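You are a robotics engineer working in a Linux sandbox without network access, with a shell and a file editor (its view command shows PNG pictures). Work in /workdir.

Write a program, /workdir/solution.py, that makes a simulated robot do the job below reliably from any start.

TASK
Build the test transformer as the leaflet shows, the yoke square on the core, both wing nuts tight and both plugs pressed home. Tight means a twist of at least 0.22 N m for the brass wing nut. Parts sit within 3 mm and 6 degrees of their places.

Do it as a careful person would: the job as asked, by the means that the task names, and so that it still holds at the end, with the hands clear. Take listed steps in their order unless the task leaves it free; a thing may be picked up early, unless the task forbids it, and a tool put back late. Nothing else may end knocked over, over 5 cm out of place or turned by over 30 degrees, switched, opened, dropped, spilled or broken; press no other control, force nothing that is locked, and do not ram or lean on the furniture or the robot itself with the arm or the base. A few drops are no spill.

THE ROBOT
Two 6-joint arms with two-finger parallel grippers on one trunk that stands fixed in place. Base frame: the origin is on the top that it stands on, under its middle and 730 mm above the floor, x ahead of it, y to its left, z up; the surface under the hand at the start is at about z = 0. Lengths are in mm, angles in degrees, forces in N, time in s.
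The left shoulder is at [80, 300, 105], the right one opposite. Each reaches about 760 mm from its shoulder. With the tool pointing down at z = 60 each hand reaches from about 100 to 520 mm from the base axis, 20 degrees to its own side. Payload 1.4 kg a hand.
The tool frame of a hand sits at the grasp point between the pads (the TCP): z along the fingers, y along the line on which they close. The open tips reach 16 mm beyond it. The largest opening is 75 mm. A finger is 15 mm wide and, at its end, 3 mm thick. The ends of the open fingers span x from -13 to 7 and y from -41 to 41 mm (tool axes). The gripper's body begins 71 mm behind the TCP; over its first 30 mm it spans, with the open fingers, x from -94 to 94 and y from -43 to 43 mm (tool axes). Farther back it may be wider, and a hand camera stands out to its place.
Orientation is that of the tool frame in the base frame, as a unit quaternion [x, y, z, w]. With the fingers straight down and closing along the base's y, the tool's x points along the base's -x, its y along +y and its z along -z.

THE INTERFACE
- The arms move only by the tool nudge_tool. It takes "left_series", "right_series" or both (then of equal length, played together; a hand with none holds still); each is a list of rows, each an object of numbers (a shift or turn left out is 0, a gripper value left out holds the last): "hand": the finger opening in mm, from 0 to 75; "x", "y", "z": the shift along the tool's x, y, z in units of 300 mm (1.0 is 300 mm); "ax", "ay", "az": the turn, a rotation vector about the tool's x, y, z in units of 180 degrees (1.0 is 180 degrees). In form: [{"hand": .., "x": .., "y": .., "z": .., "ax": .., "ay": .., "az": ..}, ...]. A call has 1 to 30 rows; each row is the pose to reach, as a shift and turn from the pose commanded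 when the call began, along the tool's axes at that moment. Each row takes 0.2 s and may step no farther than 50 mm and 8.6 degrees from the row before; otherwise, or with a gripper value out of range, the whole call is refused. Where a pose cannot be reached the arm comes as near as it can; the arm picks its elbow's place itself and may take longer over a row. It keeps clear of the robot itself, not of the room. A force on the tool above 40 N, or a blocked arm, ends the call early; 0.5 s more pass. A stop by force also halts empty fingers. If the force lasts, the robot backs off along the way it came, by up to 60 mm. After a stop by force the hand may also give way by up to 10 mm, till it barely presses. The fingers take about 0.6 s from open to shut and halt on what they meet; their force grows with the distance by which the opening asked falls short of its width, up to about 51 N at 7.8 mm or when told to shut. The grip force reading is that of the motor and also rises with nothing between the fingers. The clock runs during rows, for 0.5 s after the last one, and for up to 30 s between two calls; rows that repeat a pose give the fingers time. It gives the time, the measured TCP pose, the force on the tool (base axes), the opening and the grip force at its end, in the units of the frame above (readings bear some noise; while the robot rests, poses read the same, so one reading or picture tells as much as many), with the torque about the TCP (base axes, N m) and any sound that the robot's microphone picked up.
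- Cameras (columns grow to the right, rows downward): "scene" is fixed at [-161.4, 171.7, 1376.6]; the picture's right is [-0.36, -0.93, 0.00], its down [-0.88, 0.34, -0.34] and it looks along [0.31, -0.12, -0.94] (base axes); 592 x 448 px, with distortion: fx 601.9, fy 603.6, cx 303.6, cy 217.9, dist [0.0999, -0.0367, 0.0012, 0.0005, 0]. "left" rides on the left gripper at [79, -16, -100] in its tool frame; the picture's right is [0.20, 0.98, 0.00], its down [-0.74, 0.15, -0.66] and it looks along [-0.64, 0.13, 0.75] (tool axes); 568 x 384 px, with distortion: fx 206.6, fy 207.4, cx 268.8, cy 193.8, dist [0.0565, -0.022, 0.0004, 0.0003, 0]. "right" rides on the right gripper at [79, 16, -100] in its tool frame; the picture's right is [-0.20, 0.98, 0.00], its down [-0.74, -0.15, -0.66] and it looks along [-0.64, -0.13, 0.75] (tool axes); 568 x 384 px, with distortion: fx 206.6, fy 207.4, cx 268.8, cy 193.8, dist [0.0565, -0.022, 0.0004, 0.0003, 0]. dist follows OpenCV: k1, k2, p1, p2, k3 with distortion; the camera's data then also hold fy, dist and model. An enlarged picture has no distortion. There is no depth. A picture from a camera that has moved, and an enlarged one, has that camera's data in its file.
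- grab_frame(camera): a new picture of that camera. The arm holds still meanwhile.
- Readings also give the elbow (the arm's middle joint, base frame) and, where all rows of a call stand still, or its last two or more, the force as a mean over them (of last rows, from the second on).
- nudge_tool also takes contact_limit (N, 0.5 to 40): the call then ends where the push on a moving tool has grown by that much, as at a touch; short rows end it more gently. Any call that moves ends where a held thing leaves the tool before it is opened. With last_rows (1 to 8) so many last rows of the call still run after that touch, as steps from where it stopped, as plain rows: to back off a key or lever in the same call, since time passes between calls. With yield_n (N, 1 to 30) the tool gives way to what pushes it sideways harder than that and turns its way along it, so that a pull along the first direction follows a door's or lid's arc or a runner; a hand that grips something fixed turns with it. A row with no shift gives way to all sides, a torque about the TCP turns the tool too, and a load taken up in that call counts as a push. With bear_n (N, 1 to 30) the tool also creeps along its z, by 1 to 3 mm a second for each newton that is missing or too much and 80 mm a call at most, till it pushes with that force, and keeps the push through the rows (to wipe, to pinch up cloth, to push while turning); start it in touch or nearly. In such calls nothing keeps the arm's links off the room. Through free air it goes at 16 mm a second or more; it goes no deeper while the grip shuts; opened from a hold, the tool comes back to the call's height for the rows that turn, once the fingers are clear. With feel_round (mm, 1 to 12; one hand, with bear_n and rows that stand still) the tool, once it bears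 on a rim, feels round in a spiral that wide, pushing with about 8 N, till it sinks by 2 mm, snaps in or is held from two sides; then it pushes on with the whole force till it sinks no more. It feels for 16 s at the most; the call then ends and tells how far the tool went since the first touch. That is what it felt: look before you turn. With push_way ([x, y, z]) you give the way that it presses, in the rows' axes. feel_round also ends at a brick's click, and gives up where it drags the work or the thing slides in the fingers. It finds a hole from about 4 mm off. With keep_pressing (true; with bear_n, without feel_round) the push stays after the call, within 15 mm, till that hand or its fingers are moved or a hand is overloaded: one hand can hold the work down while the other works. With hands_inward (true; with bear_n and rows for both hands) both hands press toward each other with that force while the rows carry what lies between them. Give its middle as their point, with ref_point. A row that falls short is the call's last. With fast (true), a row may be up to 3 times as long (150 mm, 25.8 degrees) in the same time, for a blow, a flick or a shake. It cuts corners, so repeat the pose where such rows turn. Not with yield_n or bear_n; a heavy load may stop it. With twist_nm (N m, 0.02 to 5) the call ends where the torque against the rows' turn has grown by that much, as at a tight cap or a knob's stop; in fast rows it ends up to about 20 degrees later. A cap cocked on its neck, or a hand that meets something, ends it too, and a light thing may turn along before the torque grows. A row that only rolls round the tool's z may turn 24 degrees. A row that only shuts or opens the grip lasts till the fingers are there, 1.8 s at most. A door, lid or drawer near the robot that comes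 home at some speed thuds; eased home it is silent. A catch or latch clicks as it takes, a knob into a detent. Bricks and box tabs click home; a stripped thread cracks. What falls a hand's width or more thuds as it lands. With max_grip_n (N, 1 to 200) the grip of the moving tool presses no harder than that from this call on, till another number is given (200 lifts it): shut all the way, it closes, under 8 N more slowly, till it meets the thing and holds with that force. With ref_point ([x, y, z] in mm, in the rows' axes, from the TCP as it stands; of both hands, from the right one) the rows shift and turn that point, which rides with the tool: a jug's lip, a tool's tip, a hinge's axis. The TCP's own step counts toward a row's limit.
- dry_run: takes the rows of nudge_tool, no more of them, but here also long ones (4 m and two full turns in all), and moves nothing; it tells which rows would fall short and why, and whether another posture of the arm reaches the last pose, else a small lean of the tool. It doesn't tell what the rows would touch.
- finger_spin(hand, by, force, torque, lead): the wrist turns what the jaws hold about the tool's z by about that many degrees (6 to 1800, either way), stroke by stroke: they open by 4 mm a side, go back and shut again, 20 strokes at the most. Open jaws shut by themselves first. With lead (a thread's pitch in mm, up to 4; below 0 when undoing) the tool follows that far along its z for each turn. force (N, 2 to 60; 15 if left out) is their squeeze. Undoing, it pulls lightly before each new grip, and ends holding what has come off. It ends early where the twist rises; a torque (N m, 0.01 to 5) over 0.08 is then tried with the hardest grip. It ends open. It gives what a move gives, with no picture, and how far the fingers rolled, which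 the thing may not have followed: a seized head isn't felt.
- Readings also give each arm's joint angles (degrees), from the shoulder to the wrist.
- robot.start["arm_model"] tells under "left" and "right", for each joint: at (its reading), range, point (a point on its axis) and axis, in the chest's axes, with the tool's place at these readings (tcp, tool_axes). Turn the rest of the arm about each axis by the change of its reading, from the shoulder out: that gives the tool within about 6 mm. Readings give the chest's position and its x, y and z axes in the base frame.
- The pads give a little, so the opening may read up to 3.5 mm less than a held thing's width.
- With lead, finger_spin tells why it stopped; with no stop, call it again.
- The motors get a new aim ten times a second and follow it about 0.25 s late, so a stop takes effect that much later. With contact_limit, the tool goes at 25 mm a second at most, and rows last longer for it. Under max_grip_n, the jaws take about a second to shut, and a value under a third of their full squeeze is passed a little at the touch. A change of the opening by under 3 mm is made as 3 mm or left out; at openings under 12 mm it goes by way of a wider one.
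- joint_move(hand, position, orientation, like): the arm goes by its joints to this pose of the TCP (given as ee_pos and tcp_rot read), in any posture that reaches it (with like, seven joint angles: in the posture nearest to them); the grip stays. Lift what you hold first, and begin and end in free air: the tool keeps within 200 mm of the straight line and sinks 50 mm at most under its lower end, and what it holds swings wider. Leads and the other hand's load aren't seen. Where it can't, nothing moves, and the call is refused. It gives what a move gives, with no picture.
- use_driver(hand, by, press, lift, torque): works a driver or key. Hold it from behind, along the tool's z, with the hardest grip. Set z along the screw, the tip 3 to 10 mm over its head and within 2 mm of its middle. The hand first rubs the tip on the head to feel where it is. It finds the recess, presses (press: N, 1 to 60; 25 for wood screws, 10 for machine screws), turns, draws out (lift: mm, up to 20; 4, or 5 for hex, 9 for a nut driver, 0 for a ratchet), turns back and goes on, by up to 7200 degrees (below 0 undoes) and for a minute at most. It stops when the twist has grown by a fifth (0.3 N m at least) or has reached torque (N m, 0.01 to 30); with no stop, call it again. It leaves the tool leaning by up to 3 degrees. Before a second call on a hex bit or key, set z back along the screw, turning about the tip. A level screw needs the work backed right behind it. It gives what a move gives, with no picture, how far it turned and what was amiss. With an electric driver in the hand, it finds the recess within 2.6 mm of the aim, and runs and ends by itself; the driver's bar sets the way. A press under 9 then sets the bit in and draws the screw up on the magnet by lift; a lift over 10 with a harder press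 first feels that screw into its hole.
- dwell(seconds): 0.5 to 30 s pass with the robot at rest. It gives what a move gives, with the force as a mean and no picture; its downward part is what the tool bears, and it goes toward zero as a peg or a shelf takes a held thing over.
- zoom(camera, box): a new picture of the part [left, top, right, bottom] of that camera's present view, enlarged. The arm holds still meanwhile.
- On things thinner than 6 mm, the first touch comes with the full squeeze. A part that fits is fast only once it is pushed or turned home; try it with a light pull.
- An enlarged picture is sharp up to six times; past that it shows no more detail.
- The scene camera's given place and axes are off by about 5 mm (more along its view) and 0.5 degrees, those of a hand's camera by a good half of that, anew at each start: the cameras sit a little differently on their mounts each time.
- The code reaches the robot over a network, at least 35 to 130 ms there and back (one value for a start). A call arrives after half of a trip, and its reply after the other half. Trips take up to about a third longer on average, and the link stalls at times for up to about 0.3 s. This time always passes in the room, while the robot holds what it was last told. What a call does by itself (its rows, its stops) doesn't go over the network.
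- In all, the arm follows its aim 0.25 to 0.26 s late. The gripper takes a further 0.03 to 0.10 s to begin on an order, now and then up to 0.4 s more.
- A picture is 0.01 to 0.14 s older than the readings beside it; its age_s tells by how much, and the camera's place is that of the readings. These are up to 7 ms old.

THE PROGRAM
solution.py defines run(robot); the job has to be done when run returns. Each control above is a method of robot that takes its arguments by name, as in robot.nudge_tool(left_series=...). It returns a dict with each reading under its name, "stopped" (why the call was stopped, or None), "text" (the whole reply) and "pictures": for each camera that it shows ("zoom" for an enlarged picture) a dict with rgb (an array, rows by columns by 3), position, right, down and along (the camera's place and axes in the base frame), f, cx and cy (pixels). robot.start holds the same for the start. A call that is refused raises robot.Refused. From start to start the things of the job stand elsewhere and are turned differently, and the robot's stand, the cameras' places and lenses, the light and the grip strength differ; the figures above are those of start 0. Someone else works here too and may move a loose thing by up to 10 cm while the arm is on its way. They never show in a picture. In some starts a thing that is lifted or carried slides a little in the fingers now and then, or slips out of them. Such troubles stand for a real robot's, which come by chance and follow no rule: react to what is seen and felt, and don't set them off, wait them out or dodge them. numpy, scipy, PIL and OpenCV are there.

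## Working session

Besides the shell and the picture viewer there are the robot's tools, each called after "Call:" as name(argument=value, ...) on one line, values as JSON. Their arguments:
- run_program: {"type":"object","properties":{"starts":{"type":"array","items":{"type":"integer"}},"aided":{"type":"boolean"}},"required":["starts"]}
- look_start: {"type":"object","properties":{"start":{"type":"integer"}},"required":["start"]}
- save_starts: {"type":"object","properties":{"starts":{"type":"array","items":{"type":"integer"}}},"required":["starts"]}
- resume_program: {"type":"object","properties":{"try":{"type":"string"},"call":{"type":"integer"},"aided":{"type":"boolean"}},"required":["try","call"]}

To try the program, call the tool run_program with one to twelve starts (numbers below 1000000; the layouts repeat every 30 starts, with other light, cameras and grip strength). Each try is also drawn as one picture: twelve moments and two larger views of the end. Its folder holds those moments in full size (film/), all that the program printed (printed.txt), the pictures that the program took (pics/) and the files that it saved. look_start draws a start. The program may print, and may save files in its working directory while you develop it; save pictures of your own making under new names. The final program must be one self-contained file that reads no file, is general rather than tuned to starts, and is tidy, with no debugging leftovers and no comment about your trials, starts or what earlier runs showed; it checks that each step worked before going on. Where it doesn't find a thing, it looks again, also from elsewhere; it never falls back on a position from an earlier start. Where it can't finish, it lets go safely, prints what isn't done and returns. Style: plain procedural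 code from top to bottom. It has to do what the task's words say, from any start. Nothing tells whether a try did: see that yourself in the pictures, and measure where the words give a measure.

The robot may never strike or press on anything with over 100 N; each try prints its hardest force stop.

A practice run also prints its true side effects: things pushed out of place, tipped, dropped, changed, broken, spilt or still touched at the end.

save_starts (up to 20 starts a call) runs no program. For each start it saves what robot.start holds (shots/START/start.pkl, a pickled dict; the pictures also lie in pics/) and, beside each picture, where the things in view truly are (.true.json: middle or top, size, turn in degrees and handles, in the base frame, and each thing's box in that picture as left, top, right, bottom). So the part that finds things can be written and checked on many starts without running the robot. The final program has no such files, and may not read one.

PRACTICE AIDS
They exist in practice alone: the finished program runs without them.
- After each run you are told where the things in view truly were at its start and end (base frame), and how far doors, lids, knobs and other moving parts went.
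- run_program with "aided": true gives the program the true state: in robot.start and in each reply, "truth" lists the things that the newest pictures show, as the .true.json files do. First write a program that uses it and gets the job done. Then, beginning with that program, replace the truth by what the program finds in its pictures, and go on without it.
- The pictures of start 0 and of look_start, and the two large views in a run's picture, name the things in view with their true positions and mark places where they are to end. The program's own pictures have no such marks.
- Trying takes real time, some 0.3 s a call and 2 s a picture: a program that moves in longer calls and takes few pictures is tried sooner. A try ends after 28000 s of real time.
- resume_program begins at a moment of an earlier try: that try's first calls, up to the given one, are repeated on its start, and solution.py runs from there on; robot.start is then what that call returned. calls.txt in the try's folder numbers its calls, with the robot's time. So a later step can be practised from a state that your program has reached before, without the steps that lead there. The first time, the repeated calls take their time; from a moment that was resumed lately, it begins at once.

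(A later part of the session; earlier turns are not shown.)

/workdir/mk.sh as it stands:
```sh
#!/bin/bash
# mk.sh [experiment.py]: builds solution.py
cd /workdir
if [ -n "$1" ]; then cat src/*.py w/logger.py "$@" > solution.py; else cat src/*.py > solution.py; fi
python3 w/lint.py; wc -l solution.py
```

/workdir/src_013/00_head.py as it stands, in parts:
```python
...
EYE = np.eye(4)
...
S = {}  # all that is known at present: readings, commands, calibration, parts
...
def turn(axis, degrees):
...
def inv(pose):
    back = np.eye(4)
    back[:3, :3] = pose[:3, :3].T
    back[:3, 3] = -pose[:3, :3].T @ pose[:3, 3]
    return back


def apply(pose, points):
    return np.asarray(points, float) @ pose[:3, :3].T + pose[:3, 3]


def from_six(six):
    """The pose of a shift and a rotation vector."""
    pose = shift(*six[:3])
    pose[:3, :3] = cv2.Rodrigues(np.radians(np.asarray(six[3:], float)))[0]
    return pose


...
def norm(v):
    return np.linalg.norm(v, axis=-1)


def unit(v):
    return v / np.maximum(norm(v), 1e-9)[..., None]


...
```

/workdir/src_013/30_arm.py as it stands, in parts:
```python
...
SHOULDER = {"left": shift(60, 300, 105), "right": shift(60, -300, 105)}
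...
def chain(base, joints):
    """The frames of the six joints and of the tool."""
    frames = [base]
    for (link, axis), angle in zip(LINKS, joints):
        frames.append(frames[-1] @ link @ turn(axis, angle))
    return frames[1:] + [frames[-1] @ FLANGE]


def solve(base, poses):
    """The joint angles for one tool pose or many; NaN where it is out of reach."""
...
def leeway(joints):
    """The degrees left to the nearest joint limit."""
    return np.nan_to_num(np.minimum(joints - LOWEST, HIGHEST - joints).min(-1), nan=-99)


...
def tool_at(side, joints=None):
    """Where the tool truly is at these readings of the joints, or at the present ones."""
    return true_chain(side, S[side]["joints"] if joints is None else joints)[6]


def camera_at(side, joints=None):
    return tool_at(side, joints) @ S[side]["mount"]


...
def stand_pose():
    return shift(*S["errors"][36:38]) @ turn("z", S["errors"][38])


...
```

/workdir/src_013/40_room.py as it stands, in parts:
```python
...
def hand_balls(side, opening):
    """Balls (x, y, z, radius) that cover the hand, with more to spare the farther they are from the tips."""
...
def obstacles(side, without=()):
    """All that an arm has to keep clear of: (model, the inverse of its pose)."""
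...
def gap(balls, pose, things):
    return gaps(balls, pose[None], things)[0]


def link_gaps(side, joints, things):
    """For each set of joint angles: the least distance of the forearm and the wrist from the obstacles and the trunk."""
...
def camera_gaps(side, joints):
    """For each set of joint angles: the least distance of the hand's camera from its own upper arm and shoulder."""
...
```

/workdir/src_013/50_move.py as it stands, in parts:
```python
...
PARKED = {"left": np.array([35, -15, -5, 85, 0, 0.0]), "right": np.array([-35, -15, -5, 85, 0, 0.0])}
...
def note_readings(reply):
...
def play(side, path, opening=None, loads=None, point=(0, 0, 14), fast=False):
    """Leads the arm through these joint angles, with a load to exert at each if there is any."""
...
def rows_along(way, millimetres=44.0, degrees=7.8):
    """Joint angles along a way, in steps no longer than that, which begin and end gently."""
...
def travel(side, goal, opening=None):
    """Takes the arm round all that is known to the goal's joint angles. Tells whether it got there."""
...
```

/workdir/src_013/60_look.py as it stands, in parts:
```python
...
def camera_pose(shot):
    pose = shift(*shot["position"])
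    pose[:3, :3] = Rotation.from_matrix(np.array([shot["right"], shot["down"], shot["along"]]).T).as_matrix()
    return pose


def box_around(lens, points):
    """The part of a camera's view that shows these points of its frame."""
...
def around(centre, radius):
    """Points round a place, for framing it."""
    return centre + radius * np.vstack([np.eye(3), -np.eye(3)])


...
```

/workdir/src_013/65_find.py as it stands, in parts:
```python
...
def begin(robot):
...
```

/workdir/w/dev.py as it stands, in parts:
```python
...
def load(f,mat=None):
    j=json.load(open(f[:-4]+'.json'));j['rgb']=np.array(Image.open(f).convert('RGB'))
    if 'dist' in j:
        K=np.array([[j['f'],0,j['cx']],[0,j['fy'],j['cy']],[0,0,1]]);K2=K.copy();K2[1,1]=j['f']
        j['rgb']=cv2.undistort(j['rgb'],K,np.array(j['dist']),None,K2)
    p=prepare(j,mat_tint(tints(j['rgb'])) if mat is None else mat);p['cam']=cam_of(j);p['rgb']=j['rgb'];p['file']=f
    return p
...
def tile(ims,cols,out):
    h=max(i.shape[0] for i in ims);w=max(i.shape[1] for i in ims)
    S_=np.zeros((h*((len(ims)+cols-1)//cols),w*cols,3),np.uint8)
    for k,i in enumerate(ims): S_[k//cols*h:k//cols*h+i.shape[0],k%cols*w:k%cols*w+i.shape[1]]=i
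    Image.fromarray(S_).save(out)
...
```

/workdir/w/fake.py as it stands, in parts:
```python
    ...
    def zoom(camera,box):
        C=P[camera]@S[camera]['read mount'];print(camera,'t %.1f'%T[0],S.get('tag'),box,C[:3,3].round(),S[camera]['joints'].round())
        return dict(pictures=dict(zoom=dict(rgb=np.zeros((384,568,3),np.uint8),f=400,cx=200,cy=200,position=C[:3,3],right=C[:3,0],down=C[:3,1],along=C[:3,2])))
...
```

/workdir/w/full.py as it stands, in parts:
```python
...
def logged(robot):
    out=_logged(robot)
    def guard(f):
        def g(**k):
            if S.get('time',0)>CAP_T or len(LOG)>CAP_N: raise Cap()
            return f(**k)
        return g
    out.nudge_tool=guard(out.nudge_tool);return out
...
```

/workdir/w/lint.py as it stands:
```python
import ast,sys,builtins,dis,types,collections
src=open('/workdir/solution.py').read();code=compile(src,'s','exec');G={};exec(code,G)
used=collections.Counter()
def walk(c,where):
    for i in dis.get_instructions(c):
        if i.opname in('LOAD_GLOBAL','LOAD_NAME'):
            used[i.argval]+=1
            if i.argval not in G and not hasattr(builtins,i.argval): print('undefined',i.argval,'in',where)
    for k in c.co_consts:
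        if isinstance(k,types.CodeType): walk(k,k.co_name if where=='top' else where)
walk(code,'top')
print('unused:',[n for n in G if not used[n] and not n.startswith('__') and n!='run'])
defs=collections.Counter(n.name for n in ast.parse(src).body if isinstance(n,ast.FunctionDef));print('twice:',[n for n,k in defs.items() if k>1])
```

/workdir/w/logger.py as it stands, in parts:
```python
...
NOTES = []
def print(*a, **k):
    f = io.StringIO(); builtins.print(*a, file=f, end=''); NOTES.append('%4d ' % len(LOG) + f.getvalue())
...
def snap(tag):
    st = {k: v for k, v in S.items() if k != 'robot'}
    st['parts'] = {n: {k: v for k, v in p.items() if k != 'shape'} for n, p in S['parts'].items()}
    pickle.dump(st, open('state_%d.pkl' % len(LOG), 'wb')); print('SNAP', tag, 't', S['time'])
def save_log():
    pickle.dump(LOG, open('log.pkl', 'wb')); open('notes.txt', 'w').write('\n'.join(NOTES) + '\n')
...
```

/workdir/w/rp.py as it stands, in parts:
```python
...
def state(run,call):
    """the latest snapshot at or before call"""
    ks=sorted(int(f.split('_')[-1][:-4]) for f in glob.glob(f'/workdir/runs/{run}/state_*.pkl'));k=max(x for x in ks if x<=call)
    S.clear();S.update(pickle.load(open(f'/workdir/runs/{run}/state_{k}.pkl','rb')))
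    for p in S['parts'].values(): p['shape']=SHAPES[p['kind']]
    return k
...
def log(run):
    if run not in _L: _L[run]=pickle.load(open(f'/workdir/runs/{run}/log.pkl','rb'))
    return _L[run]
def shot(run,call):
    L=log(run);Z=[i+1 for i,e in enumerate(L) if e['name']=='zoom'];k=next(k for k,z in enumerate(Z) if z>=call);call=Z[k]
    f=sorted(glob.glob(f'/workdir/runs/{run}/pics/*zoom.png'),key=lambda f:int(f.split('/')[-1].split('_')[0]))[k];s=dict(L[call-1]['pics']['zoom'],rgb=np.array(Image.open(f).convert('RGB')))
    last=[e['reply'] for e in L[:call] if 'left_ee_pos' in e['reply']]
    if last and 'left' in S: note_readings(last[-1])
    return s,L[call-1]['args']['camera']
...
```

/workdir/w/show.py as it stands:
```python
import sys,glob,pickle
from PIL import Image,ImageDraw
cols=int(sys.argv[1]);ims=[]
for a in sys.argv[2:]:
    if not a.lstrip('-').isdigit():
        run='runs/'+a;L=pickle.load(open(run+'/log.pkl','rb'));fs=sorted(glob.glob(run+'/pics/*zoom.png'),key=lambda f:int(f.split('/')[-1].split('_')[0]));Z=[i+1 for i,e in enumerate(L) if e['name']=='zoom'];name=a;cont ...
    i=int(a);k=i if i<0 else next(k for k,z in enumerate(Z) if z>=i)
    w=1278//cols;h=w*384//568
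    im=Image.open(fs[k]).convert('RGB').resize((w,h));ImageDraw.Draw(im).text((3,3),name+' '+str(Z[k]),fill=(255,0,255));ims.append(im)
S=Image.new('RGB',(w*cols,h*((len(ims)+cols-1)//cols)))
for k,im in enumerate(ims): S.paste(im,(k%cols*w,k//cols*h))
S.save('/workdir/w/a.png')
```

View /workdir/runs/013_start15/film.png

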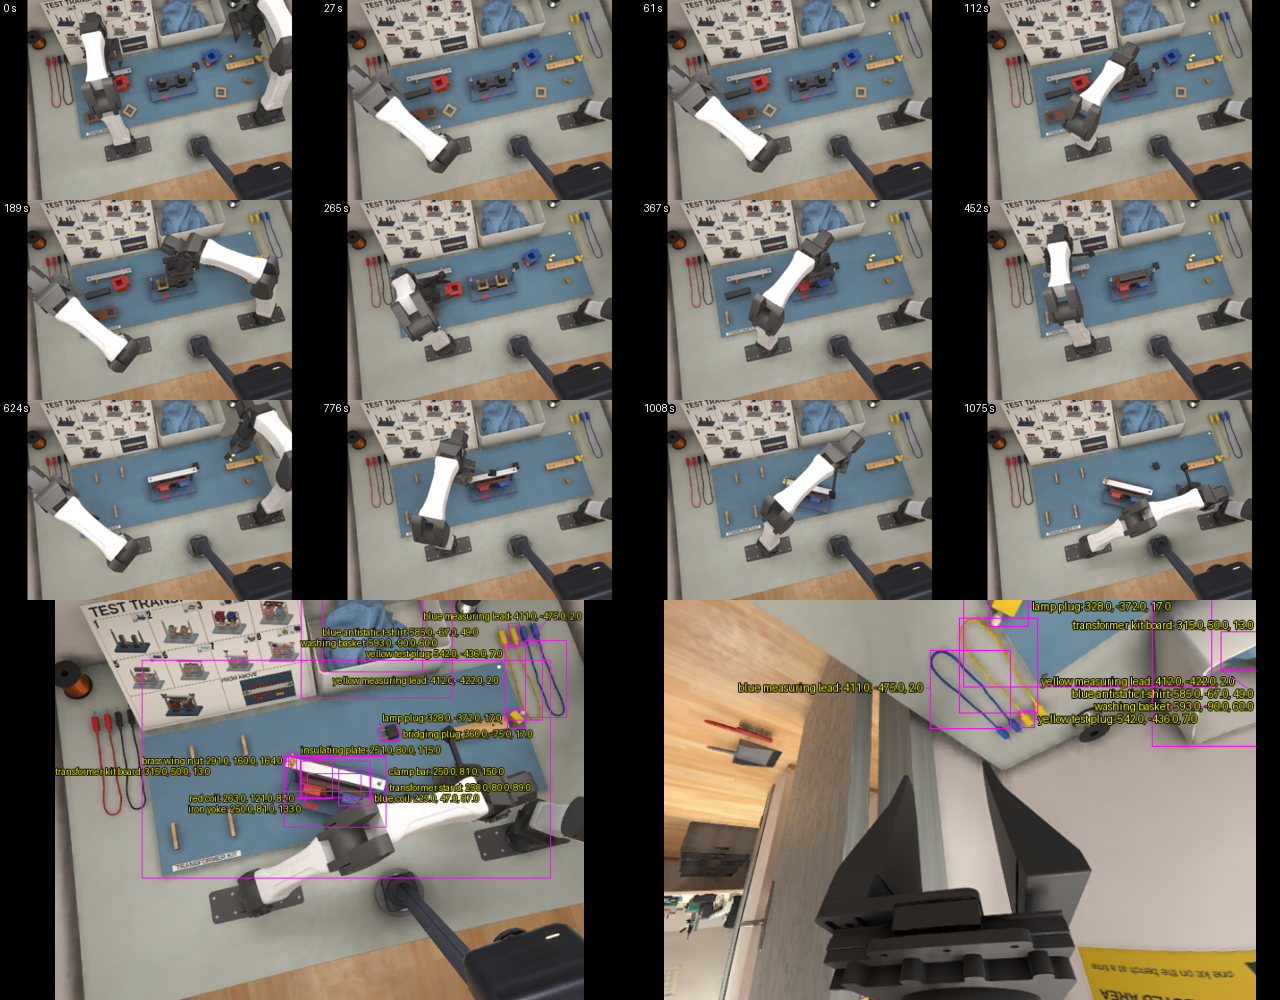

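```bash
cd /workdir/w; cat > x7.py <<'E'
from rp import *
def path(run,c):
    state(run,c);L=log(run);e=L[c-1];side='left' if 'left_series' in e['args'] else 'right'
    r=[x['reply'] for x in L[:c-1] if 'left_ee_pos' in x['reply']][-1];note_readings(r)
    A=chain(SHOULDER[side],e['aim'][side])[6];B=hand_balls(side,round(S[side]['width']));names=['room','forearm','wrist']+[n for n,p in S['parts'].items() if p['pose'] is not None];ob=obstacles(side)
    print(run,c,side,e['reply']['text'].split('\n')[0][:150],S[side]['joints'].round())
    for k,row in enumerate(e['args'][side+'_series']):
        q=solve(SHOULDER[side],A@from_six(np.array([row[a] for a in('x','y','z','ax','ay','az')])*(300,300,300,180,180,180)));T=tool_at(side,q)
        g=[gap(B,T,[t]) for t in ob];l=[link_gaps(side,q[None],[t])[0] for t in ob]
        print(k+1,q.round(),T[:3,3].round(),names[np.argmin(g)],'%.0f'%min(g),names[np.argmin(l)],'%.0f'%min(l),'cam %.0f'%camera_gaps(side,q[None])[0])
    note_readings(e['reply']);print('end',S[side]['joints'].round(),tool_at(side)[:3,3].round())
if __name__=='__main__':
    for c in sys.argv[2:]: path(sys.argv[1],int(c))
E
python3 x7.py 013_start15 465 482 | cut -c1-160
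```

```text
013_start15 465 right time: 849.1 [ 27.   6.  28.  77. -15. -34.]
1 [ 29.   6.  28.  78. -17. -30.] [ 242. -279.   81.] room 25 room 25 cam 51
2 [ 34.   8.  28.  78. -21. -23.] [ 242. -270.   82.] room 25 room 25 cam 41
3 [ 39.   9.  27.  78. -25. -17.] [ 242. -260.   84.] room 25 room 25 cam 32
4 [ 44.  10.  27.  78. -29. -10.] [ 241. -248.   85.] room 25 room 25 cam 26
5 [ 48.  11.  27.  78. -32.  -3.] [ 241. -236.   85.] room 25 room 22 cam 22
6 [ 53.  12.  27.  78. -36.   4.] [ 240. -223.   86.] room 25 room 21 cam 21
7 [ 58.  14.  27.  78. -40.  11.] [ 238. -210.   86.] room 25 room 23 cam 23
8 [ 62.  15.  26.  78. -44.  18.] [ 236. -195.   86.] room 25 room 25 cam 26
9 [ 67.  16.  26.  78. -48.  25.] [ 232. -180.   85.] room 25 room 25 cam 32
10 [ 72.  17.  26.  78. -52.  31.] [ 228. -164.   84.] room 25 room 25 cam 39
11 [ 74.  18.  26.  78. -54.  35.] [ 225. -155.   84.] room 25 room 25 cam 43
12 [ 75.  18.  26.  78. -54.  36.] [ 225. -153.   84.] room 25 room 25 cam 44
13 [ 75.  18.  26.  78. -54.  36.] [ 225. -153.   84.] room 25 room 25 cam 44
end [ 57.   9.  26.  90. -43.  16.] [ 227. -235.  128.]
013_start15 482 right time: 877.1 [  7. -15.  41.  62.   5. -51.]
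1 [  6. -15.  39.  62.   5. -51.] [ 255. -297.   73.] room 25 room 25 cam 70
2 [  6. -15.  34.  62.   5. -51.] [ 275. -294.   92.] room 25 room 25 cam 84
3 [  6. -15.  30.  62.   5. -51.] [ 294. -292.  112.] room 25 room 25 cam 97
4 [  6. -15.  26.  62.   5. -51.] [ 312. -290.  134.] room 25 room 25 cam 110
5 [ 12. -13.  27.  64.   0. -43.] [ 300. -280.  120.] room 25 room 25 cam 91
6 [ 17. -10.  27.  65.  -5. -35.] [ 291. -270.  112.] room 25 room 25 cam 76
7 [ 23.  -8.  27.  66. -10. -27.] [ 282. -261.  105.] room 25 room 25 cam 61
8 [ 28.  -5.  27.  67. -15. -19.] [ 274. -252.  100.] room 25 room 25 cam 50
9 [ 33.  -3.  27.  68. -20. -12.] [ 267. -243.   96.] room 25 room 25 cam 41
10 [ 39.  -1.  27.  69. -25.  -4.] [ 260. -234.   92.] room 25 room 25 cam 35
11 [ 44.   2.  28.  70. -30.   4.] [ 254. -225.   89.] room 25 room 25 cam 33
12 [ 49.   4.  28.  71. -35.  12.] [ 249. -216.   87.] room 25 room 25 cam 33
13 [ 55.   7.  28.  73. -40.  20.] [ 245. -206.   85.] room 25 room 25 cam 36
14 [ 60.   9.  28.  74. -45.  28.] [ 241. -194.   84.] room 25 room 25 cam 40
15 [ 65.  12.  28.  75. -50.  35.] [ 237. -182.   82.] room 25 room 25 cam 45
16 [ 71.  14.  29.  76. -55.  43.] [ 233. -168.   81.] room 25 room 25 cam 51
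17 [ 73.  15.  29.  76. -57.  47.] [ 230. -161.   81.] room 25 room 25 cam 54
18 [ 74.  16.  29.  77. -58.  48.] [ 229. -158.   81.] room 25 room 25 cam 55
19 [ 74.  16.  29.  77. -58.  48.] [ 229. -158.   81.] room 25 room 25 cam 55
end [ 67.  12.  27.  73. -55.  45.] [ 250. -163.   83.]
```

```bash
cd /workdir/w; cat > x8.py <<'E'
from rp import *
run=sys.argv[1];a,b=map(int,sys.argv[2:4]);state(run,a);L=log(run);t=None
for c in range(a,b+1):
    e=L[c-1]
    if e['name']!='nudge_tool': continue
    side='left' if 'left_series' in e['args'] else 'right';note_readings(e['reply']);q=S[side]['joints'];n=len(e['args'][side+'_series'])
    dt=0 if t is None else S['time']-t;t=S['time']
    print(c,side[0],n,'dt %.1f'%dt,q.round().astype(int),(L[c]['aim'][side]-q).round(1),tool_at(side)[:3,3].round().astype(int),'F %.0f'%norm(S[side]['force']),'w %.0f'%S[side]['width'],(e['reply']['stopped'] or '')[:60])
E
python3 x8.py 013_start15 437 501 | cut -c1-170; python3 - <<'E'
import pickle
L=pickle.load(open('/workdir/runs/013_start15/log.pkl','rb'));print(L[464]['reply']['text'][-900:])
E
```

```text
437 l 3 dt 0.0 [-39   6  -7  87  -1  46] [ 0.1  0.6 -1.   0.7 -0.   0. ] [298 144 188] F 2 w 52 
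439 l 20 dt 5.4 [ 35 -15  -4  85   0   0] [ 0.1 -0.1 -0.2 -0.1  0.  -0.5] [244 433 264] F 2 w 52 
440 r 15 dt 3.7 [ -3 -24  40  76  -5 115] [-0.6  0.   0.3 -0.2 -0.4 -0.4] [ 239 -284   93] F 2 w 24 
442 r 6 dt 3.0 [ -3 -20  47  67  -7 116] [-0.2  0.5  0.1 -0.3 -0.5 -0.2] [ 237 -287   49] F 4 w 24 
444 r 4 dt 1.7 [ -5 -22  52  61  -5 112] [-0.6  0.   0.1 -0.1  0.2 -0.7] [ 237 -289   33] F 2 w 24 
445 r 4 dt 1.6 [ -5 -22  52  61  -5 111] [-0.4  0.3  0.3 -0.2 -0.3 -0.5] [ 238 -288   34] F 1 w 10 
446 r 5 dt 1.6 [ -6 -24  43  72  -5 111] [ 0.1  0.2 -0.4  0.  -0.1  0.1] [ 237 -288   80] F 2 w 10 
448 r 18 dt 4.5 [ -7 -13  58  39  60  19] [-0.4  0.5 -0.2  0.8  0.3 -1.3] [ 229 -172   84] F 1 w 10 
451 r 18 dt 4.5 [ -6 -24  42  74  -4 112] [-0.3 -0.2 -0.5  0.3 -0.5 -0.1] [ 237 -285   87] F 2 w 10 
453 r 9 dt 2.7 [ -7 -22  53  61  -3 111] [-0.4  0.8  0.8 -0.9  0.1 -0.1] [ 238 -286   34] F 7 w 10 
454 r 1 dt 0.7 [ -7 -22  52  61  -3 111] [-0.1  0.1 -0.1 -0.1 -0.1  0.1] [ 238 -286   34] F 4 w 10 
455 r 2 dt 1.2 [ -7 -22  53  60  -3 111] [-0.1 -0.  -0.1  0.1 -0.  -0.1] [ 238 -286   34] F 0 w 24 
456 r 6 dt 1.8 [ -7 -24  40  76  -3 111] [-0.2 -0.3 -0.2  0.1 -0.  -0.2] [ 239 -286   94] F 4 w 24 
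457 r 29 dt 7.0 [ 27   4  27  80 -15 -34] [ 0.1  0.   0.7 -0.3 -0.4  0. ] [ 239 -284   91] F 2 w 24 
459 r 6 dt 4.1 [ 28   7  34  70 -16 -33] [-0.1  0.3  0.3 -0.4 -0.7  0.2] [ 239 -283   51] F 2 w 24 
461 r 5 dt 1.7 [ 27  10  35  66 -15 -34] [-0.2  0.4  0.4 -0.5 -0.1 -0.1] [ 240 -283   33] F 3 w 24 
462 r 4 dt 1.5 [ 27  10  35  67 -15 -34] [-0.2  0.2  0.4 -0.7  0.1  0. ] [ 240 -284   34] F 0 w 10 
463 r 5 dt 1.6 [ 27   6  28  77 -15 -34] [-0.2 -0.2  0.   0.1 -0.1 -0.2] [ 241 -283   79] F 2 w 10 
465 r 13 dt 2.6 [ 57   9  26  90 -43  16] [0. 0. 0. 0. 0. 0.] [ 227 -235  128] F 4 w 10 stopped in row 10 (right hand): the arm was blocked (forearm
468 r 9 dt 2.8 [ 26   8  27  78 -15 -33] [ 1.5 -1.8 -0.6  2.  -1.1  0.5] [ 242 -286   76] F 2 w 10 
470 r 8 dt 2.3 [ 26  12  33  67 -15 -32] [ 1.4 -0.3  1.6 -2.1 -0.6  0.1] [ 242 -285   32] F 12 w 10 
471 r 1 dt 0.8 [ 25  13  32  69 -14 -32] [ 0.9 -0.7  0.7 -1.1 -0.8  0.2] [ 241 -287   33] F 6 w 10 
472 r 2 dt 1.6 [ 25  13  32  69 -14 -33] [ 0.8 -0.6  0.8 -1.5 -0.9  0.5] [ 240 -287   34] F 2 w 24 
473 r 6 dt 1.8 [ 23   9  25  81 -14 -33] [ 1.8 -1.5 -1.1  2.4 -1.   0.4] [ 243 -291   84] F 2 w 24 
474 r 8 dt 2.7 [  9 -17  38  67   4 -52] [ 1.8 -1.7 -1.1  2.1 -0.8 -0.2] [ 241 -292   82] F 1 w 24 
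476 r 5 dt 2.2 [  9 -16  47  56   4 -50] [ 2.5 -2.  -0.8  2.  -2.   0.5] [ 241 -293   41] F 2 w 24 
478 r 3 dt 1.4 [  9 -14  49  53   5 -50] [ 1.9 -1.3 -0.7  2.  -1.3 -0.5] [ 240 -293   26] F 3 w 24 
479 r 4 dt 6.2 [  9 -14  48  53   5 -51] [ 2.  -1.4 -0.5  1.9 -1.3 -0.2] [ 241 -294   27] F 5 w 14 
480 r 5 dt 1.5 [  7 -15  41  62   5 -51] [ 1.8 -1.8 -1.6  2.4 -1.1 -0.1] [ 243 -297   62] F 2 w 13 
482 r 19 dt 4.7 [ 67  12  27  73 -55  45] [0. 0. 0. 0. 0. 0.] [ 250 -163   83] F 4 w 13 stopped in row 19 (right hand): the arm was blocked (hand on
484 r 15 dt 4.0 [ 16 -14  37  68  -1 -47] [-2.6 -0.6  0.4 -0.2  0.5 -1. ] [ 239 -284   82] F 2 w 13 
486 r 9 dt 2.6 [ 15 -11  47  54   0 -48] [-2.2  0.4  1.2 -1.5  0.6  0. ] [ 239 -286   28] F 7 w 13 
487 r 1 dt 0.8 [ 16 -11  47  54   0 -48] [-1.4 -0.1 -0.1 -0.2 -0.1  0.1] [ 238 -282   28] F 3 w 13 
488 r 2 dt 1.2 [ 17 -11  47  54   0 -48] [-1.9  0.  -0.1 -0.2  0.   0. ] [ 238 -281   28] F 2 w 24 
489 r 6 dt 1.8 [ 19 -15  35  69   0 -49] [-2.  -0.5 -0.2  0.3 -0.2  0. ] [ 239 -275   89] F 2 w 24 
490 r 30 dt 7.4 [ -3 -24  40  76  -6 114] [-2.6  0.   0.5 -0.2  0.  -0.5] [ 238 -284   94] F 1 w 24 
492 r 15 dt 6.2 [ 15 -30  44  61 -14  42] [-1.5 -0.3  0.2  0.1 -0.4  0.1] [ 231 -267   90] F 1 w 47 
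494 r 5 dt 3.3 [ 17 -29  52  52 -16  43] [-1.7 -0.2  0.3  0.4 -0.1  0.3] [ 233 -266   51] F 2 w 47 
496 r 5 dt 1.9 [ 16 -27  56  47 -15  42] [-1.9 -0.3  0.5 -0.1  0.4  0.1] [ 233 -267   31] F 2 w 47 
497 r 4 dt 1.5 [ 16 -27  56  46 -15  42] [-1.6 -0.3  0.3  0.2  0.1  0.4] [ 232 -268   30] F 3 w 33 
498 r 5 dt 1.6 [ 17 -28  46  58 -15  42] [-1.9 -0.7 -0.   0.5  0.   0. ] [ 234 -263   75] F 2 w 33 
500 r 16 dt 4.1 [ 49  10 -14  74   5 -12] [-1.9 -0.2  0.3 -0.1  0.3  0.1] [290 -37 200] F 3 w 33 
-0.3, -0.3, 1.2]
left_moment: [-0.01, -0.02, 0.01]
left_grip_width: 52.1
left_finger_force: 0.1
left_joint angles: [-35.3, -15.5, 0.0, 85.8, 84.6, 90.1, -0.3]
left_elbow: [19.0, 270.9, 359.2]
right_ee_pos: [226.8, -234.4, 130.9]
right_tcp_rot: [-0.412, 0.796, -0.444, -0.014]
right_ft_force: [-3.8, -2.0, 0.9]
right_moment: [-0.05, -0.07, -0.02]
right_grip_width: 10.2
right_finger_force: 60.2
right_joint angles: [56.9, 8.9, 0.0, 115.9, 89.6, 132.9, 16.1]
right_elbow: [93.0, -249.0, 366.1]
right joints allow a turn about the tool's z of: [20.0, -80.0]
the right forearm leant on something, up to 45 N
chest position: [0.1, 0.2, 105.1]
chest axes: [[1.0, 0.0002, 0.0], [-0.0002, 1.0, 0.0], [0.0, 0.0, 1.0]]
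hardest press of base, trunk or arm so far: 42 N
stops so far: 1
stopped in row 10 (right hand): the arm was blocked (forearm on something outside); the commanded pose is now the measured one
```

```bash
cd /workdir; cat > w/e7.py <<'E'
def run(robot):
    robot=logged(robot);begin(robot);S['errors'][36:]=(345,0,0);S['parts']['stand'].update(seat=EYE,pose=stand_pose())
    rng=np.random.default_rng(0)
    def look(target,eye):
        Q=np.c_[rng.uniform(-20,80,40000),rng.uniform(-40,40,40000),rng.uniform(-70,40,40000),rng.uniform(-70,80,40000),rng.uniform(-75,75,40000),rng.uniform(-110,110,40000)][:9000]
        def cost(q):
            C=camera_at('right',q);d=apply(inv(C),target);want=turn('x',18)[:3,2]
            return norm(C[:3,3]-eye)+400*norm(unit(d)-want)+3*max(0,260-tool_at('right',q)[2,3])+5*max(0,8-leeway(q))
        from scipy.optimize import minimize
        q=min(Q[:2500],key=cost);q=minimize(cost,q,method='Nelder-Mead',options=dict(maxfev=1500)).x
        print(q,cost(q),travel('right',q));robot.zoom(camera='right',box=[60,0,480,284])
    try:
        play('right',rows_along([S['right']['joints'],np.r_[0,PARKED['right'][1:]]]))
        play('left',rows_along([S['left']['joints'],np.array([0,10,-10,80,0,0.]),np.array([-20,10,-10,80,0,0.])]))
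        F=chain(SHOULDER['left'],S['left']['joints'])
        look(F[4][:3,3],F[4][:3,3]+turn('z',-20)[:3,1]*-340)
        pts=apply(inv(camera_pose(robot.start['pictures']['scene'])),around(F[4][:3,3],200));robot.zoom(camera='scene',box=box_around(robot.start['pictures']['scene'],pts))
        play('left',rows_along([S['left']['joints'],np.array([-20,10,-10,20,0,0.])]));robot.zoom(camera='right',box=[60,0,480,284]);robot.zoom(camera='scene',box=box_around(robot.start['pictures']['scene'],pts))
        play('left',rows_along([S['left']['joints'],np.array([-20,10,-10,80,0,90.])]));robot.zoom(camera='right',box=[60,0,480,284])
        play('left',rows_along([S['left']['joints'],np.array([-20,10,-10,80,0,0.])]))
        look(F[2][:3,3]-(0,0,80),F[2][:3,3]+turn('z',-20)[:3,1]*-400+(120,0,-40))
    finally:
        snap('end');save_log();builtins.print('\n'.join(NOTES))
E
./mk.sh w/e7.py
```

```text
unused: ['traceback']
twice: ['run']
2271 solution.py
```

Call:
run_program(starts=[0])

```text
start 0: the program ran to its end; ended at 24 s after 13 calls; force stops 0; side effects: none; picture: runs/014_start0/film.png
truly, at the start (base frame, mm): fibre spacer middle [270.0, 175.0, 14.0], turned -90.0 degrees; red coil middle [358.0, 192.0, 35.0], turned -65.0 degrees; fibre spacer middle [319.0, -221.0, 14.0], turned 92.0 degrees; blue coil middle [422.0, -224.0, 35.0], turned 139.0 degrees; insulating plate middle [280.0, 335.0, 25.0], turned -90.0 degrees; iron yoke middle [380.0, 335.0, 23.0], turned -86.0 degrees; clamp bar middle [455.0, 270.0, 26.0], turned -90.0 degrees; brass wing nut middle [327.0, -280.0, 18.0], turned 179.0 degrees; brass wing nut middle [270.0, -340.0, 20.0], turned -60.0 degrees; bridging plug middle [415.0, -301.0, 17.0], turned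 -35.0 degrees; lamp plug middle [492.0, -114.0, 17.0], turned 30.0 degrees; black measuring lead middle [461.0, 472.0, 2.0]; yellow measuring lead middle [462.0, -472.0, 2.0]; transformer leaflet middle [645.0, 228.0, 133.0], turned -90.0 degrees; red measuring lead middle [461.0, 525.0, 2.0]; blue measuring lead middle [461.0, -525.0, 2.0]
truly, at the end (base frame, mm): fibre spacer middle [270.0, 175.0, 14.0], turned -90.0 degrees; red coil middle [358.0, 192.0, 35.0], turned -65.0 degrees; fibre spacer middle [319.0, -221.0, 14.0], turned 92.0 degrees; blue coil middle [422.0, -224.0, 35.0], turned 139.0 degrees; insulating plate middle [280.0, 335.0, 25.0], turned -90.0 degrees; iron yoke middle [380.0, 335.0, 23.0], turned -86.0 degrees; clamp bar middle [455.0, 270.0, 26.0], turned -90.0 degrees; brass wing nut middle [327.0, -280.0, 18.0], turned 179.0 degrees; bridging plug middle [415.0, -301.0, 17.0], turned -35.0 degrees; lamp plug middle [492.0, -114.0, 17.0], turned 30.0 degrees; transformer stand middle [345.0, 0.0, 89.0], turned -90.0 degrees; transformer kit board middle [365.0, 0.0, 13.0], turned -90.0 degrees; transformer leaflet middle [645.0, 228.0, 133.0], turned -90.0 degrees; black measuring lead middle [461.0, 472.0, 2.0]; red measuring lead middle [461.0, 525.0, 2.0]; black test plug middle [592.0, 458.0, 7.0], turned -90.0 degrees
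   3 [19.55 -2.63  9.87  4.61 72.89 58.42] 0.3189623746813869 True
  12 [ 83.82 -20.72   1.01  47.75   0.65 -18.82] 6.450271180059592 True
  13 SNAP end t 24.0
```

```bash
cd /workdir/w; cat > x9.py <<'E'
from rp import *
run='014_start0';state(run,99);L=log(run);ims=[]
for c in [i+1 for i,e in enumerate(L) if e['name']=='zoom']:
    s,side=shot(run,c);im=cv2.resize(s['rgb'],(640,round(640*s['rgb'].shape[0]/s['rgb'].shape[1])),interpolation=cv2.INTER_CUBIC);k=640/s['rgb'].shape[1];back=inv(camera_pose(s))
    F=chain(SHOULDER['left'],S['left']['joints'])
    def px(p):
        p=apply(back,p);return (p[...,:2]/p[...,2:]*s['f']+(s['cx'],s['cy']))*k,p[...,2]
    for i,f in enumerate(F):
        u,z=px(f[:3,3]);cv2.circle(im,tuple(u.astype(int)),3,(255,0,0),-1)
    for p in [apply(F[2],(a,0,40)) for a in (0,60,120,180)]+[F[3][:3,3],F[4][:3,3],F[5][:3,3]]:
        u,z=px(p);cv2.circle(im,tuple(u.astype(int)),int(46*s['f']*k/z),(0,255,0),1)
    for b in hand_balls('left',75)[-14:]:
        u,z=px(apply(F[6],b[:3]));cv2.circle(im,tuple(u.astype(int)),int(b[3]*s['f']*k/z),(255,255,0),1)
    ims.append(im)
tile(ims,2,'a.png')
E
python3 x9.py
```

```text
(no output)
```

View /workdir/w/a.png

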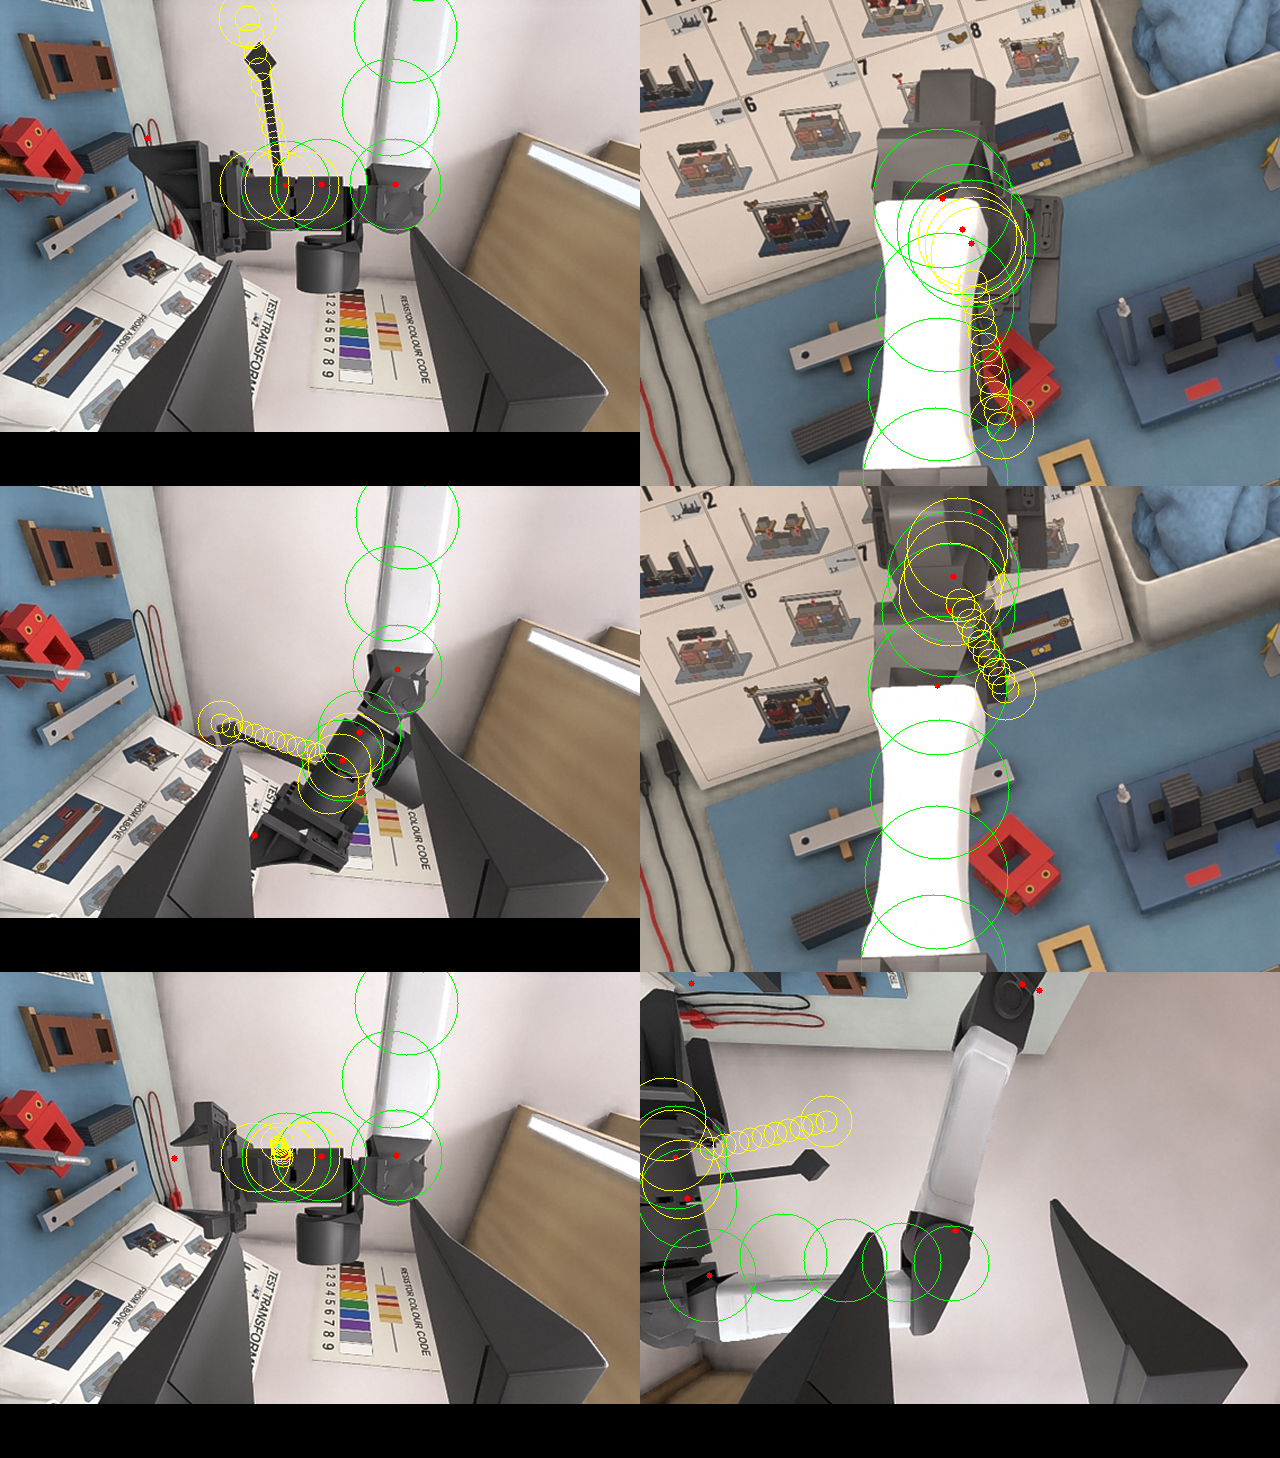

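```bash
cd /workdir; grep -E "PLAN|WRONG|FELL|PUSH|STOPPED|HEARD|DONE|GAVE|closed|fallen|elsewhere" runs/013_start16/notes.txt | cut -c1-125 | head -60
```

```text
  45   62.7 PLAN left spacer left True tilt 15 > 15 width 48 to [342.25  93.38  54.  ]
  51    closed left spacer 46.6 of 48
  64  117.5 DONE left spacer
  64  117.5 PLAN right spacer right True tilt 20 > 20 width 48 to [341.72   8.54  54.  ]
  71    closed right spacer 46.6 of 48
  84  149.1 DONE right spacer
  84  149.1 PLAN red coil left False tilt 5 > 5 width 56 to [354.34 217.21  10.  ]
  91    closed red coil 55.9 of 56
  99  198.8 PLAN red coil left False tilt 50 > 40 width 56 to [376.42 237.61  38.  ]
 105    closed red coil 55.4 of 56
 108 HEARD heard: thud
 108  240.4 STOPPED stopped in row 6 (left hand): the held thing left the tool; the commanded pose is now the measured one
 108  240.4 WENT WRONG place red coil
 108  240.4 FELL red coil [359.41 223.35  89.86]
 112  246.2 PLAN red coil left False tilt 50 > 40 width 56 to [351.86 238.2   38.  ]
 118    closed red coil 55.7 of 56
 126  296.7 PLAN red coil right True tilt 45 > 45 width 56 to [343.43  92.61  62.  ]
 129  311.7 WENT WRONG pick red coil
 162  371.7 PLAN red coil right True tilt 50 > 40 width 56 to [343.09  92.67  62.  ]
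 168    closed red coil 55.7 of 56
 182  434.0 DONE red coil
 182  434.0 PLAN blue coil right False tilt 25 > 25 width 56 to [ 220.96 -150.68   10.  ]
 188    closed blue coil 55.7 of 56
 196  478.7 PLAN blue coil right True tilt 35 > 35 width 56 to [341.94   8.75  62.  ]
 202    closed blue coil 55.9 of 56
 216  510.7 DONE blue coil
 216  510.7 PLAN plate left True tilt 20 > 20 width 48 to [342.66  50.75 112.  ]
 224    closed plate 47.1 of 48
 238  547.4 DONE plate
 238  547.4 PLAN yoke left True tilt 20 > 20 width 26 to [342.77  50.47 120.  ]
 244    closed yoke 25.7 of 26
 258  576.5 DONE yoke
 258  576.5 PLAN bar left True tilt 25 > 25 width 22 to [342.94  50.43 146.  ]
 265    closed bar 20.9 of 22
 280  617.2 DONE bar
 284  634.4 PUSH bridging plug [-54.45  54.45   0.  ]
 291  645.9 PLAN bridging plug right False tilt 1 > 0 width 32 to [ 254.87 -161.11   16.5 ]
 297    closed bridging plug 31.0 of 32
 305  676.0 PLAN bridging plug right True tilt 50 > 40 width 32 to [307.46  92.88 119.  ]
 311    closed bridging plug 31.0 of 32
 393  804.3 WENT WRONG place bridging plug
 400 GAVE UP bridging plug
 406  819.3 DONE bridging plug
 406 GAVE UP lamp plug
 412  823.4 DONE lamp plug
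 412 GAVE UP left nut
 415  823.4 DONE left nut
 415 GAVE UP right nut
 418  823.4 DONE right nut
```

View /workdir/runs/013_start16/film.png

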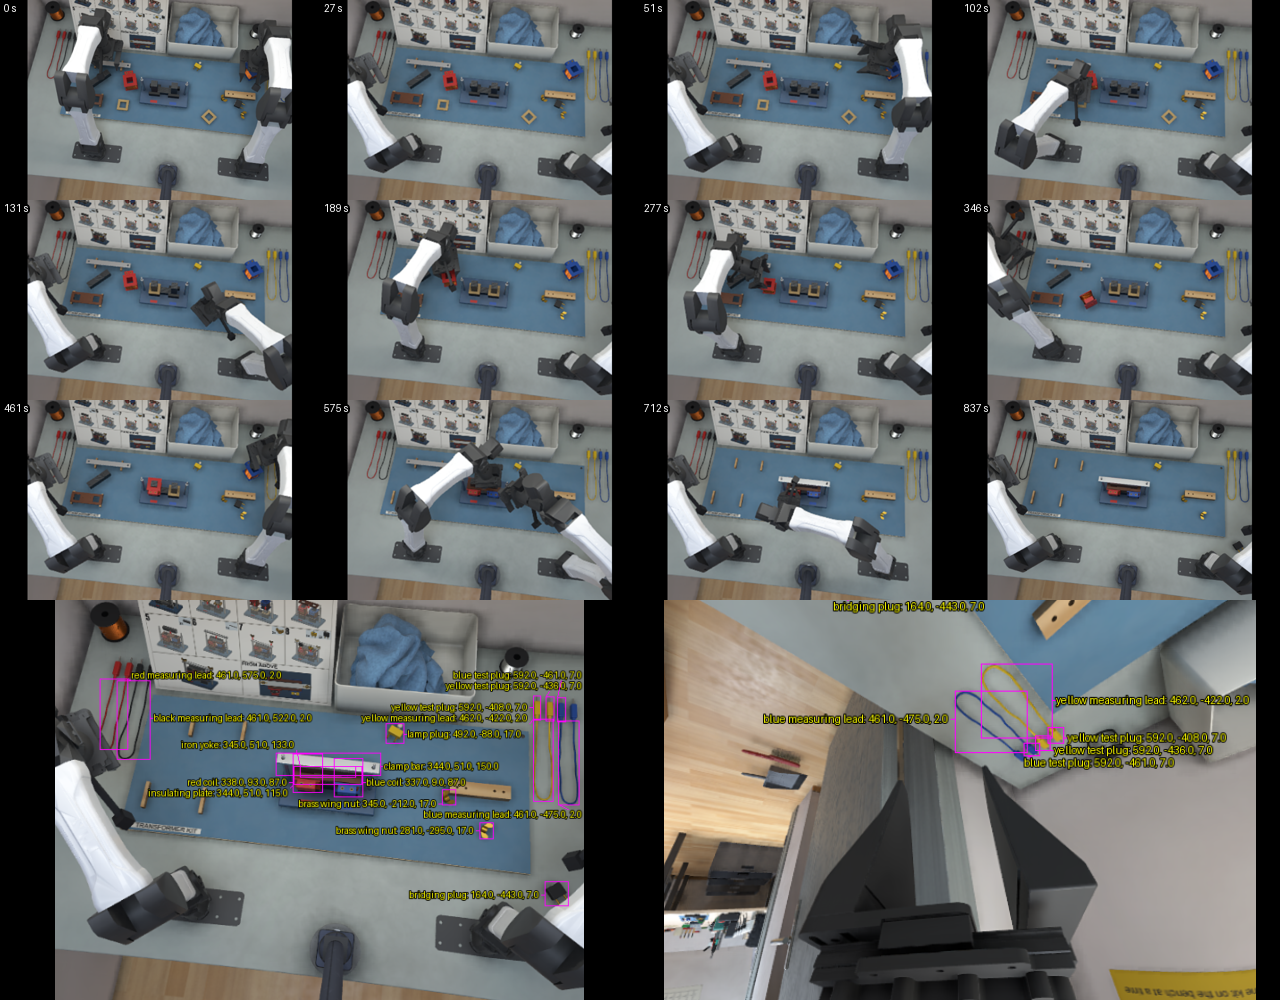

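```bash
cd /workdir; grep -vE "SNAP|sits" runs/013_start16/notes.txt | sed -n '/^ 311 /,/^ 402 /p' | grep -vE "pair .* met 0.[7-9]" | cut -c1-110 | awk 'NR<22||NR>38' | head -60; python3 w/show.py 3 013_start16 315 317 325 345 357 392
```

```text
 311    closed bridging plug 31.0 of 32
 313  692.0 held bridging plug met 0.98 like 0.72 seen 0.97 n 99
 313    moved in hand [ 1.1  0.  -0.5  0.3  0.2 -0.2]
 316  699.7 held bridging plug met 0.98 like 0.79 seen 0.97 n 100
 316    moved in hand [ 0.1  0.  -0.1  0.   0.2  0.1]
 317  699.7 stand met 0.91 like 0.64 seen 0.59 n 253
 318    dab 0 miss [-0.45  2.18 21.69  0.83 -0.63  0.31] height 21.9 entry 8
 320    dab 1 miss [ 1.2   2.71  7.71  0.95 -1.31 -0.4 ] height 9.6 entry 8
 322    dab 2 miss [-1.3   1.54  7.86  0.36 -1.05  0.91] height 10.4 entry 8
 324    dab 3 miss [ 1.13 -2.21  7.87 -0.44  0.5   0.24] height 8.2 entry 8
 326    dab 4 miss [-0.15 -2.41  7.91 -0.27 -0.58 -0.49] height 8.5 entry 8
 328    dab 5 miss [ 0.52 -2.43  7.61 -1.39 -1.56 -0.59] height 10.2 entry 8
 330    dab 6 miss [ 0.99 -3.12  7.93 -0.27  0.16 -0.02] height 9.8 entry 8
 332    dab 7 miss [ 1.77 -2.9   7.84 -0.63  0.35 -1.05] height 10.3 entry 8
 334  724.7 pair red coil met 0.61 like 0.23 seen 0.01 n 88
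 334    dab 8 miss [ 0.06 -1.55  7.98  0.05 -0.18 -1.98] height 9.3 entry 8
 336    dab 9 miss [ 1.56 -2.73  7.84  0.35 -1.38  0.69] height 9.5 entry 8
 338    dab 10 miss [ 3.53 -2.78  7.95 -0.05  0.63 -0.4 ] height 10.0 entry 8
 340    dab 11 miss [ 1.11 -3.22  7.83  0.6  -0.66  0.8 ] height 10.5 entry 8
 342    dab 12 miss [ 3.56 -2.38  7.74 -0.99 -0.65  0.07] height 10.4 entry 8
 344  740.7 pair red coil met 0.69 like 0.68 seen 0.09 n 192
 365    dab 6 miss [-6.41  1.07 -0.13  1.11  1.03 -0.59] height 0.2 entry 8
 367  770.8 pair bridging plug met 0.50 like 0.77 seen 1.00 n 101
 368  770.8 held bridging plug met 0.48 like 0.70 seen 0.99 n 98
 368  770.8 held bridging plug met 0.78 like 0.74 seen 1.00 n 94
 368    moved in hand [-0.4  0.6 -1.5  0.2 -4.9  0.1]
 369    dab 7 miss [-8.94 -0.31 -0.04 -0.34  3.65  1.22] height 0.2 entry 8
 371    dab 8 miss [-9.24  1.02 -0.52 -0.67 -2.04  0.47] height -0.3 entry 8
 373    dab 9 miss [-8.86  2.37  0.02 -0.2  -1.29  0.22] height 0.1 entry 8
 375    dab 10 miss [-8.22  2.35  0.32 -0.5  -1.54  0.05] height 0.5 entry 8
 377    dab 11 miss [-7.44  2.39  1.25  0.12 -0.14 -0.  ] height 1.3 entry 8
 379    dab 12 miss [-6.89  1.81  1.13  0.06 -0.3  -0.19] height 1.2 entry 8
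 381    dab 13 miss [-6.18  5.75  0.67  0.62  0.45 -0.57] height 0.8 entry 8
 383    dab 14 miss [-6.02 -4.29  1.96  0.39 -0.    0.23] height 2.0 entry 8
 385  796.7 pair bridging plug met 0.55 like 0.75 seen 1.00 n 93
 386  796.7 held bridging plug met 0.82 like 0.80 seen 1.00 n 94
 386    moved in hand [-0.7  0.5  0.7  0.2 -0.6  0.2]
 387    dab 15 miss [-6.34  3.91 -0.04 -0.13  1.56 -0.45] height 0.1 entry 8
 390  804.3 stand met 0.76 like 0.49 seen 0.23 n 251
 391  804.3 pair bridging plug met 0.00 like 0.10 seen 0.01 n 8
 392  804.3 held bridging plug met 0.83 like 0.80 seen 1.00 n 95
 392    moved in hand [-0.2  0.5  0.3  0.2  0.2  0.2]
 393  804.3 pair bridging plug met 0.00 like 0.07 seen 0.02 n 6
 393  804.3 WENT WRONG place bridging plug
 396  811.8 held bridging plug met 0.90 like 0.76 seen 1.00 n 93
 396    moved in hand [-0.   0.6 -0.   0.2 -0.1  0.2]
 398  813.8 held bridging plug met 0.78 like 0.75 seen 1.00 n 106
 398    moved in hand [-0.1  0.5  0.1  0.2  0.   0.1]
 400  815.2 held bridging plug met 0.77 like 0.74 seen 1.00 n 107
 400    moved in hand [ 0.   1.4 -0.1  0.2 -0.   0.1]
 400 GAVE UP bridging plug
 402  816.7 held bridging plug met 0.77 like 0.74 seen 1.00 n 109
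```

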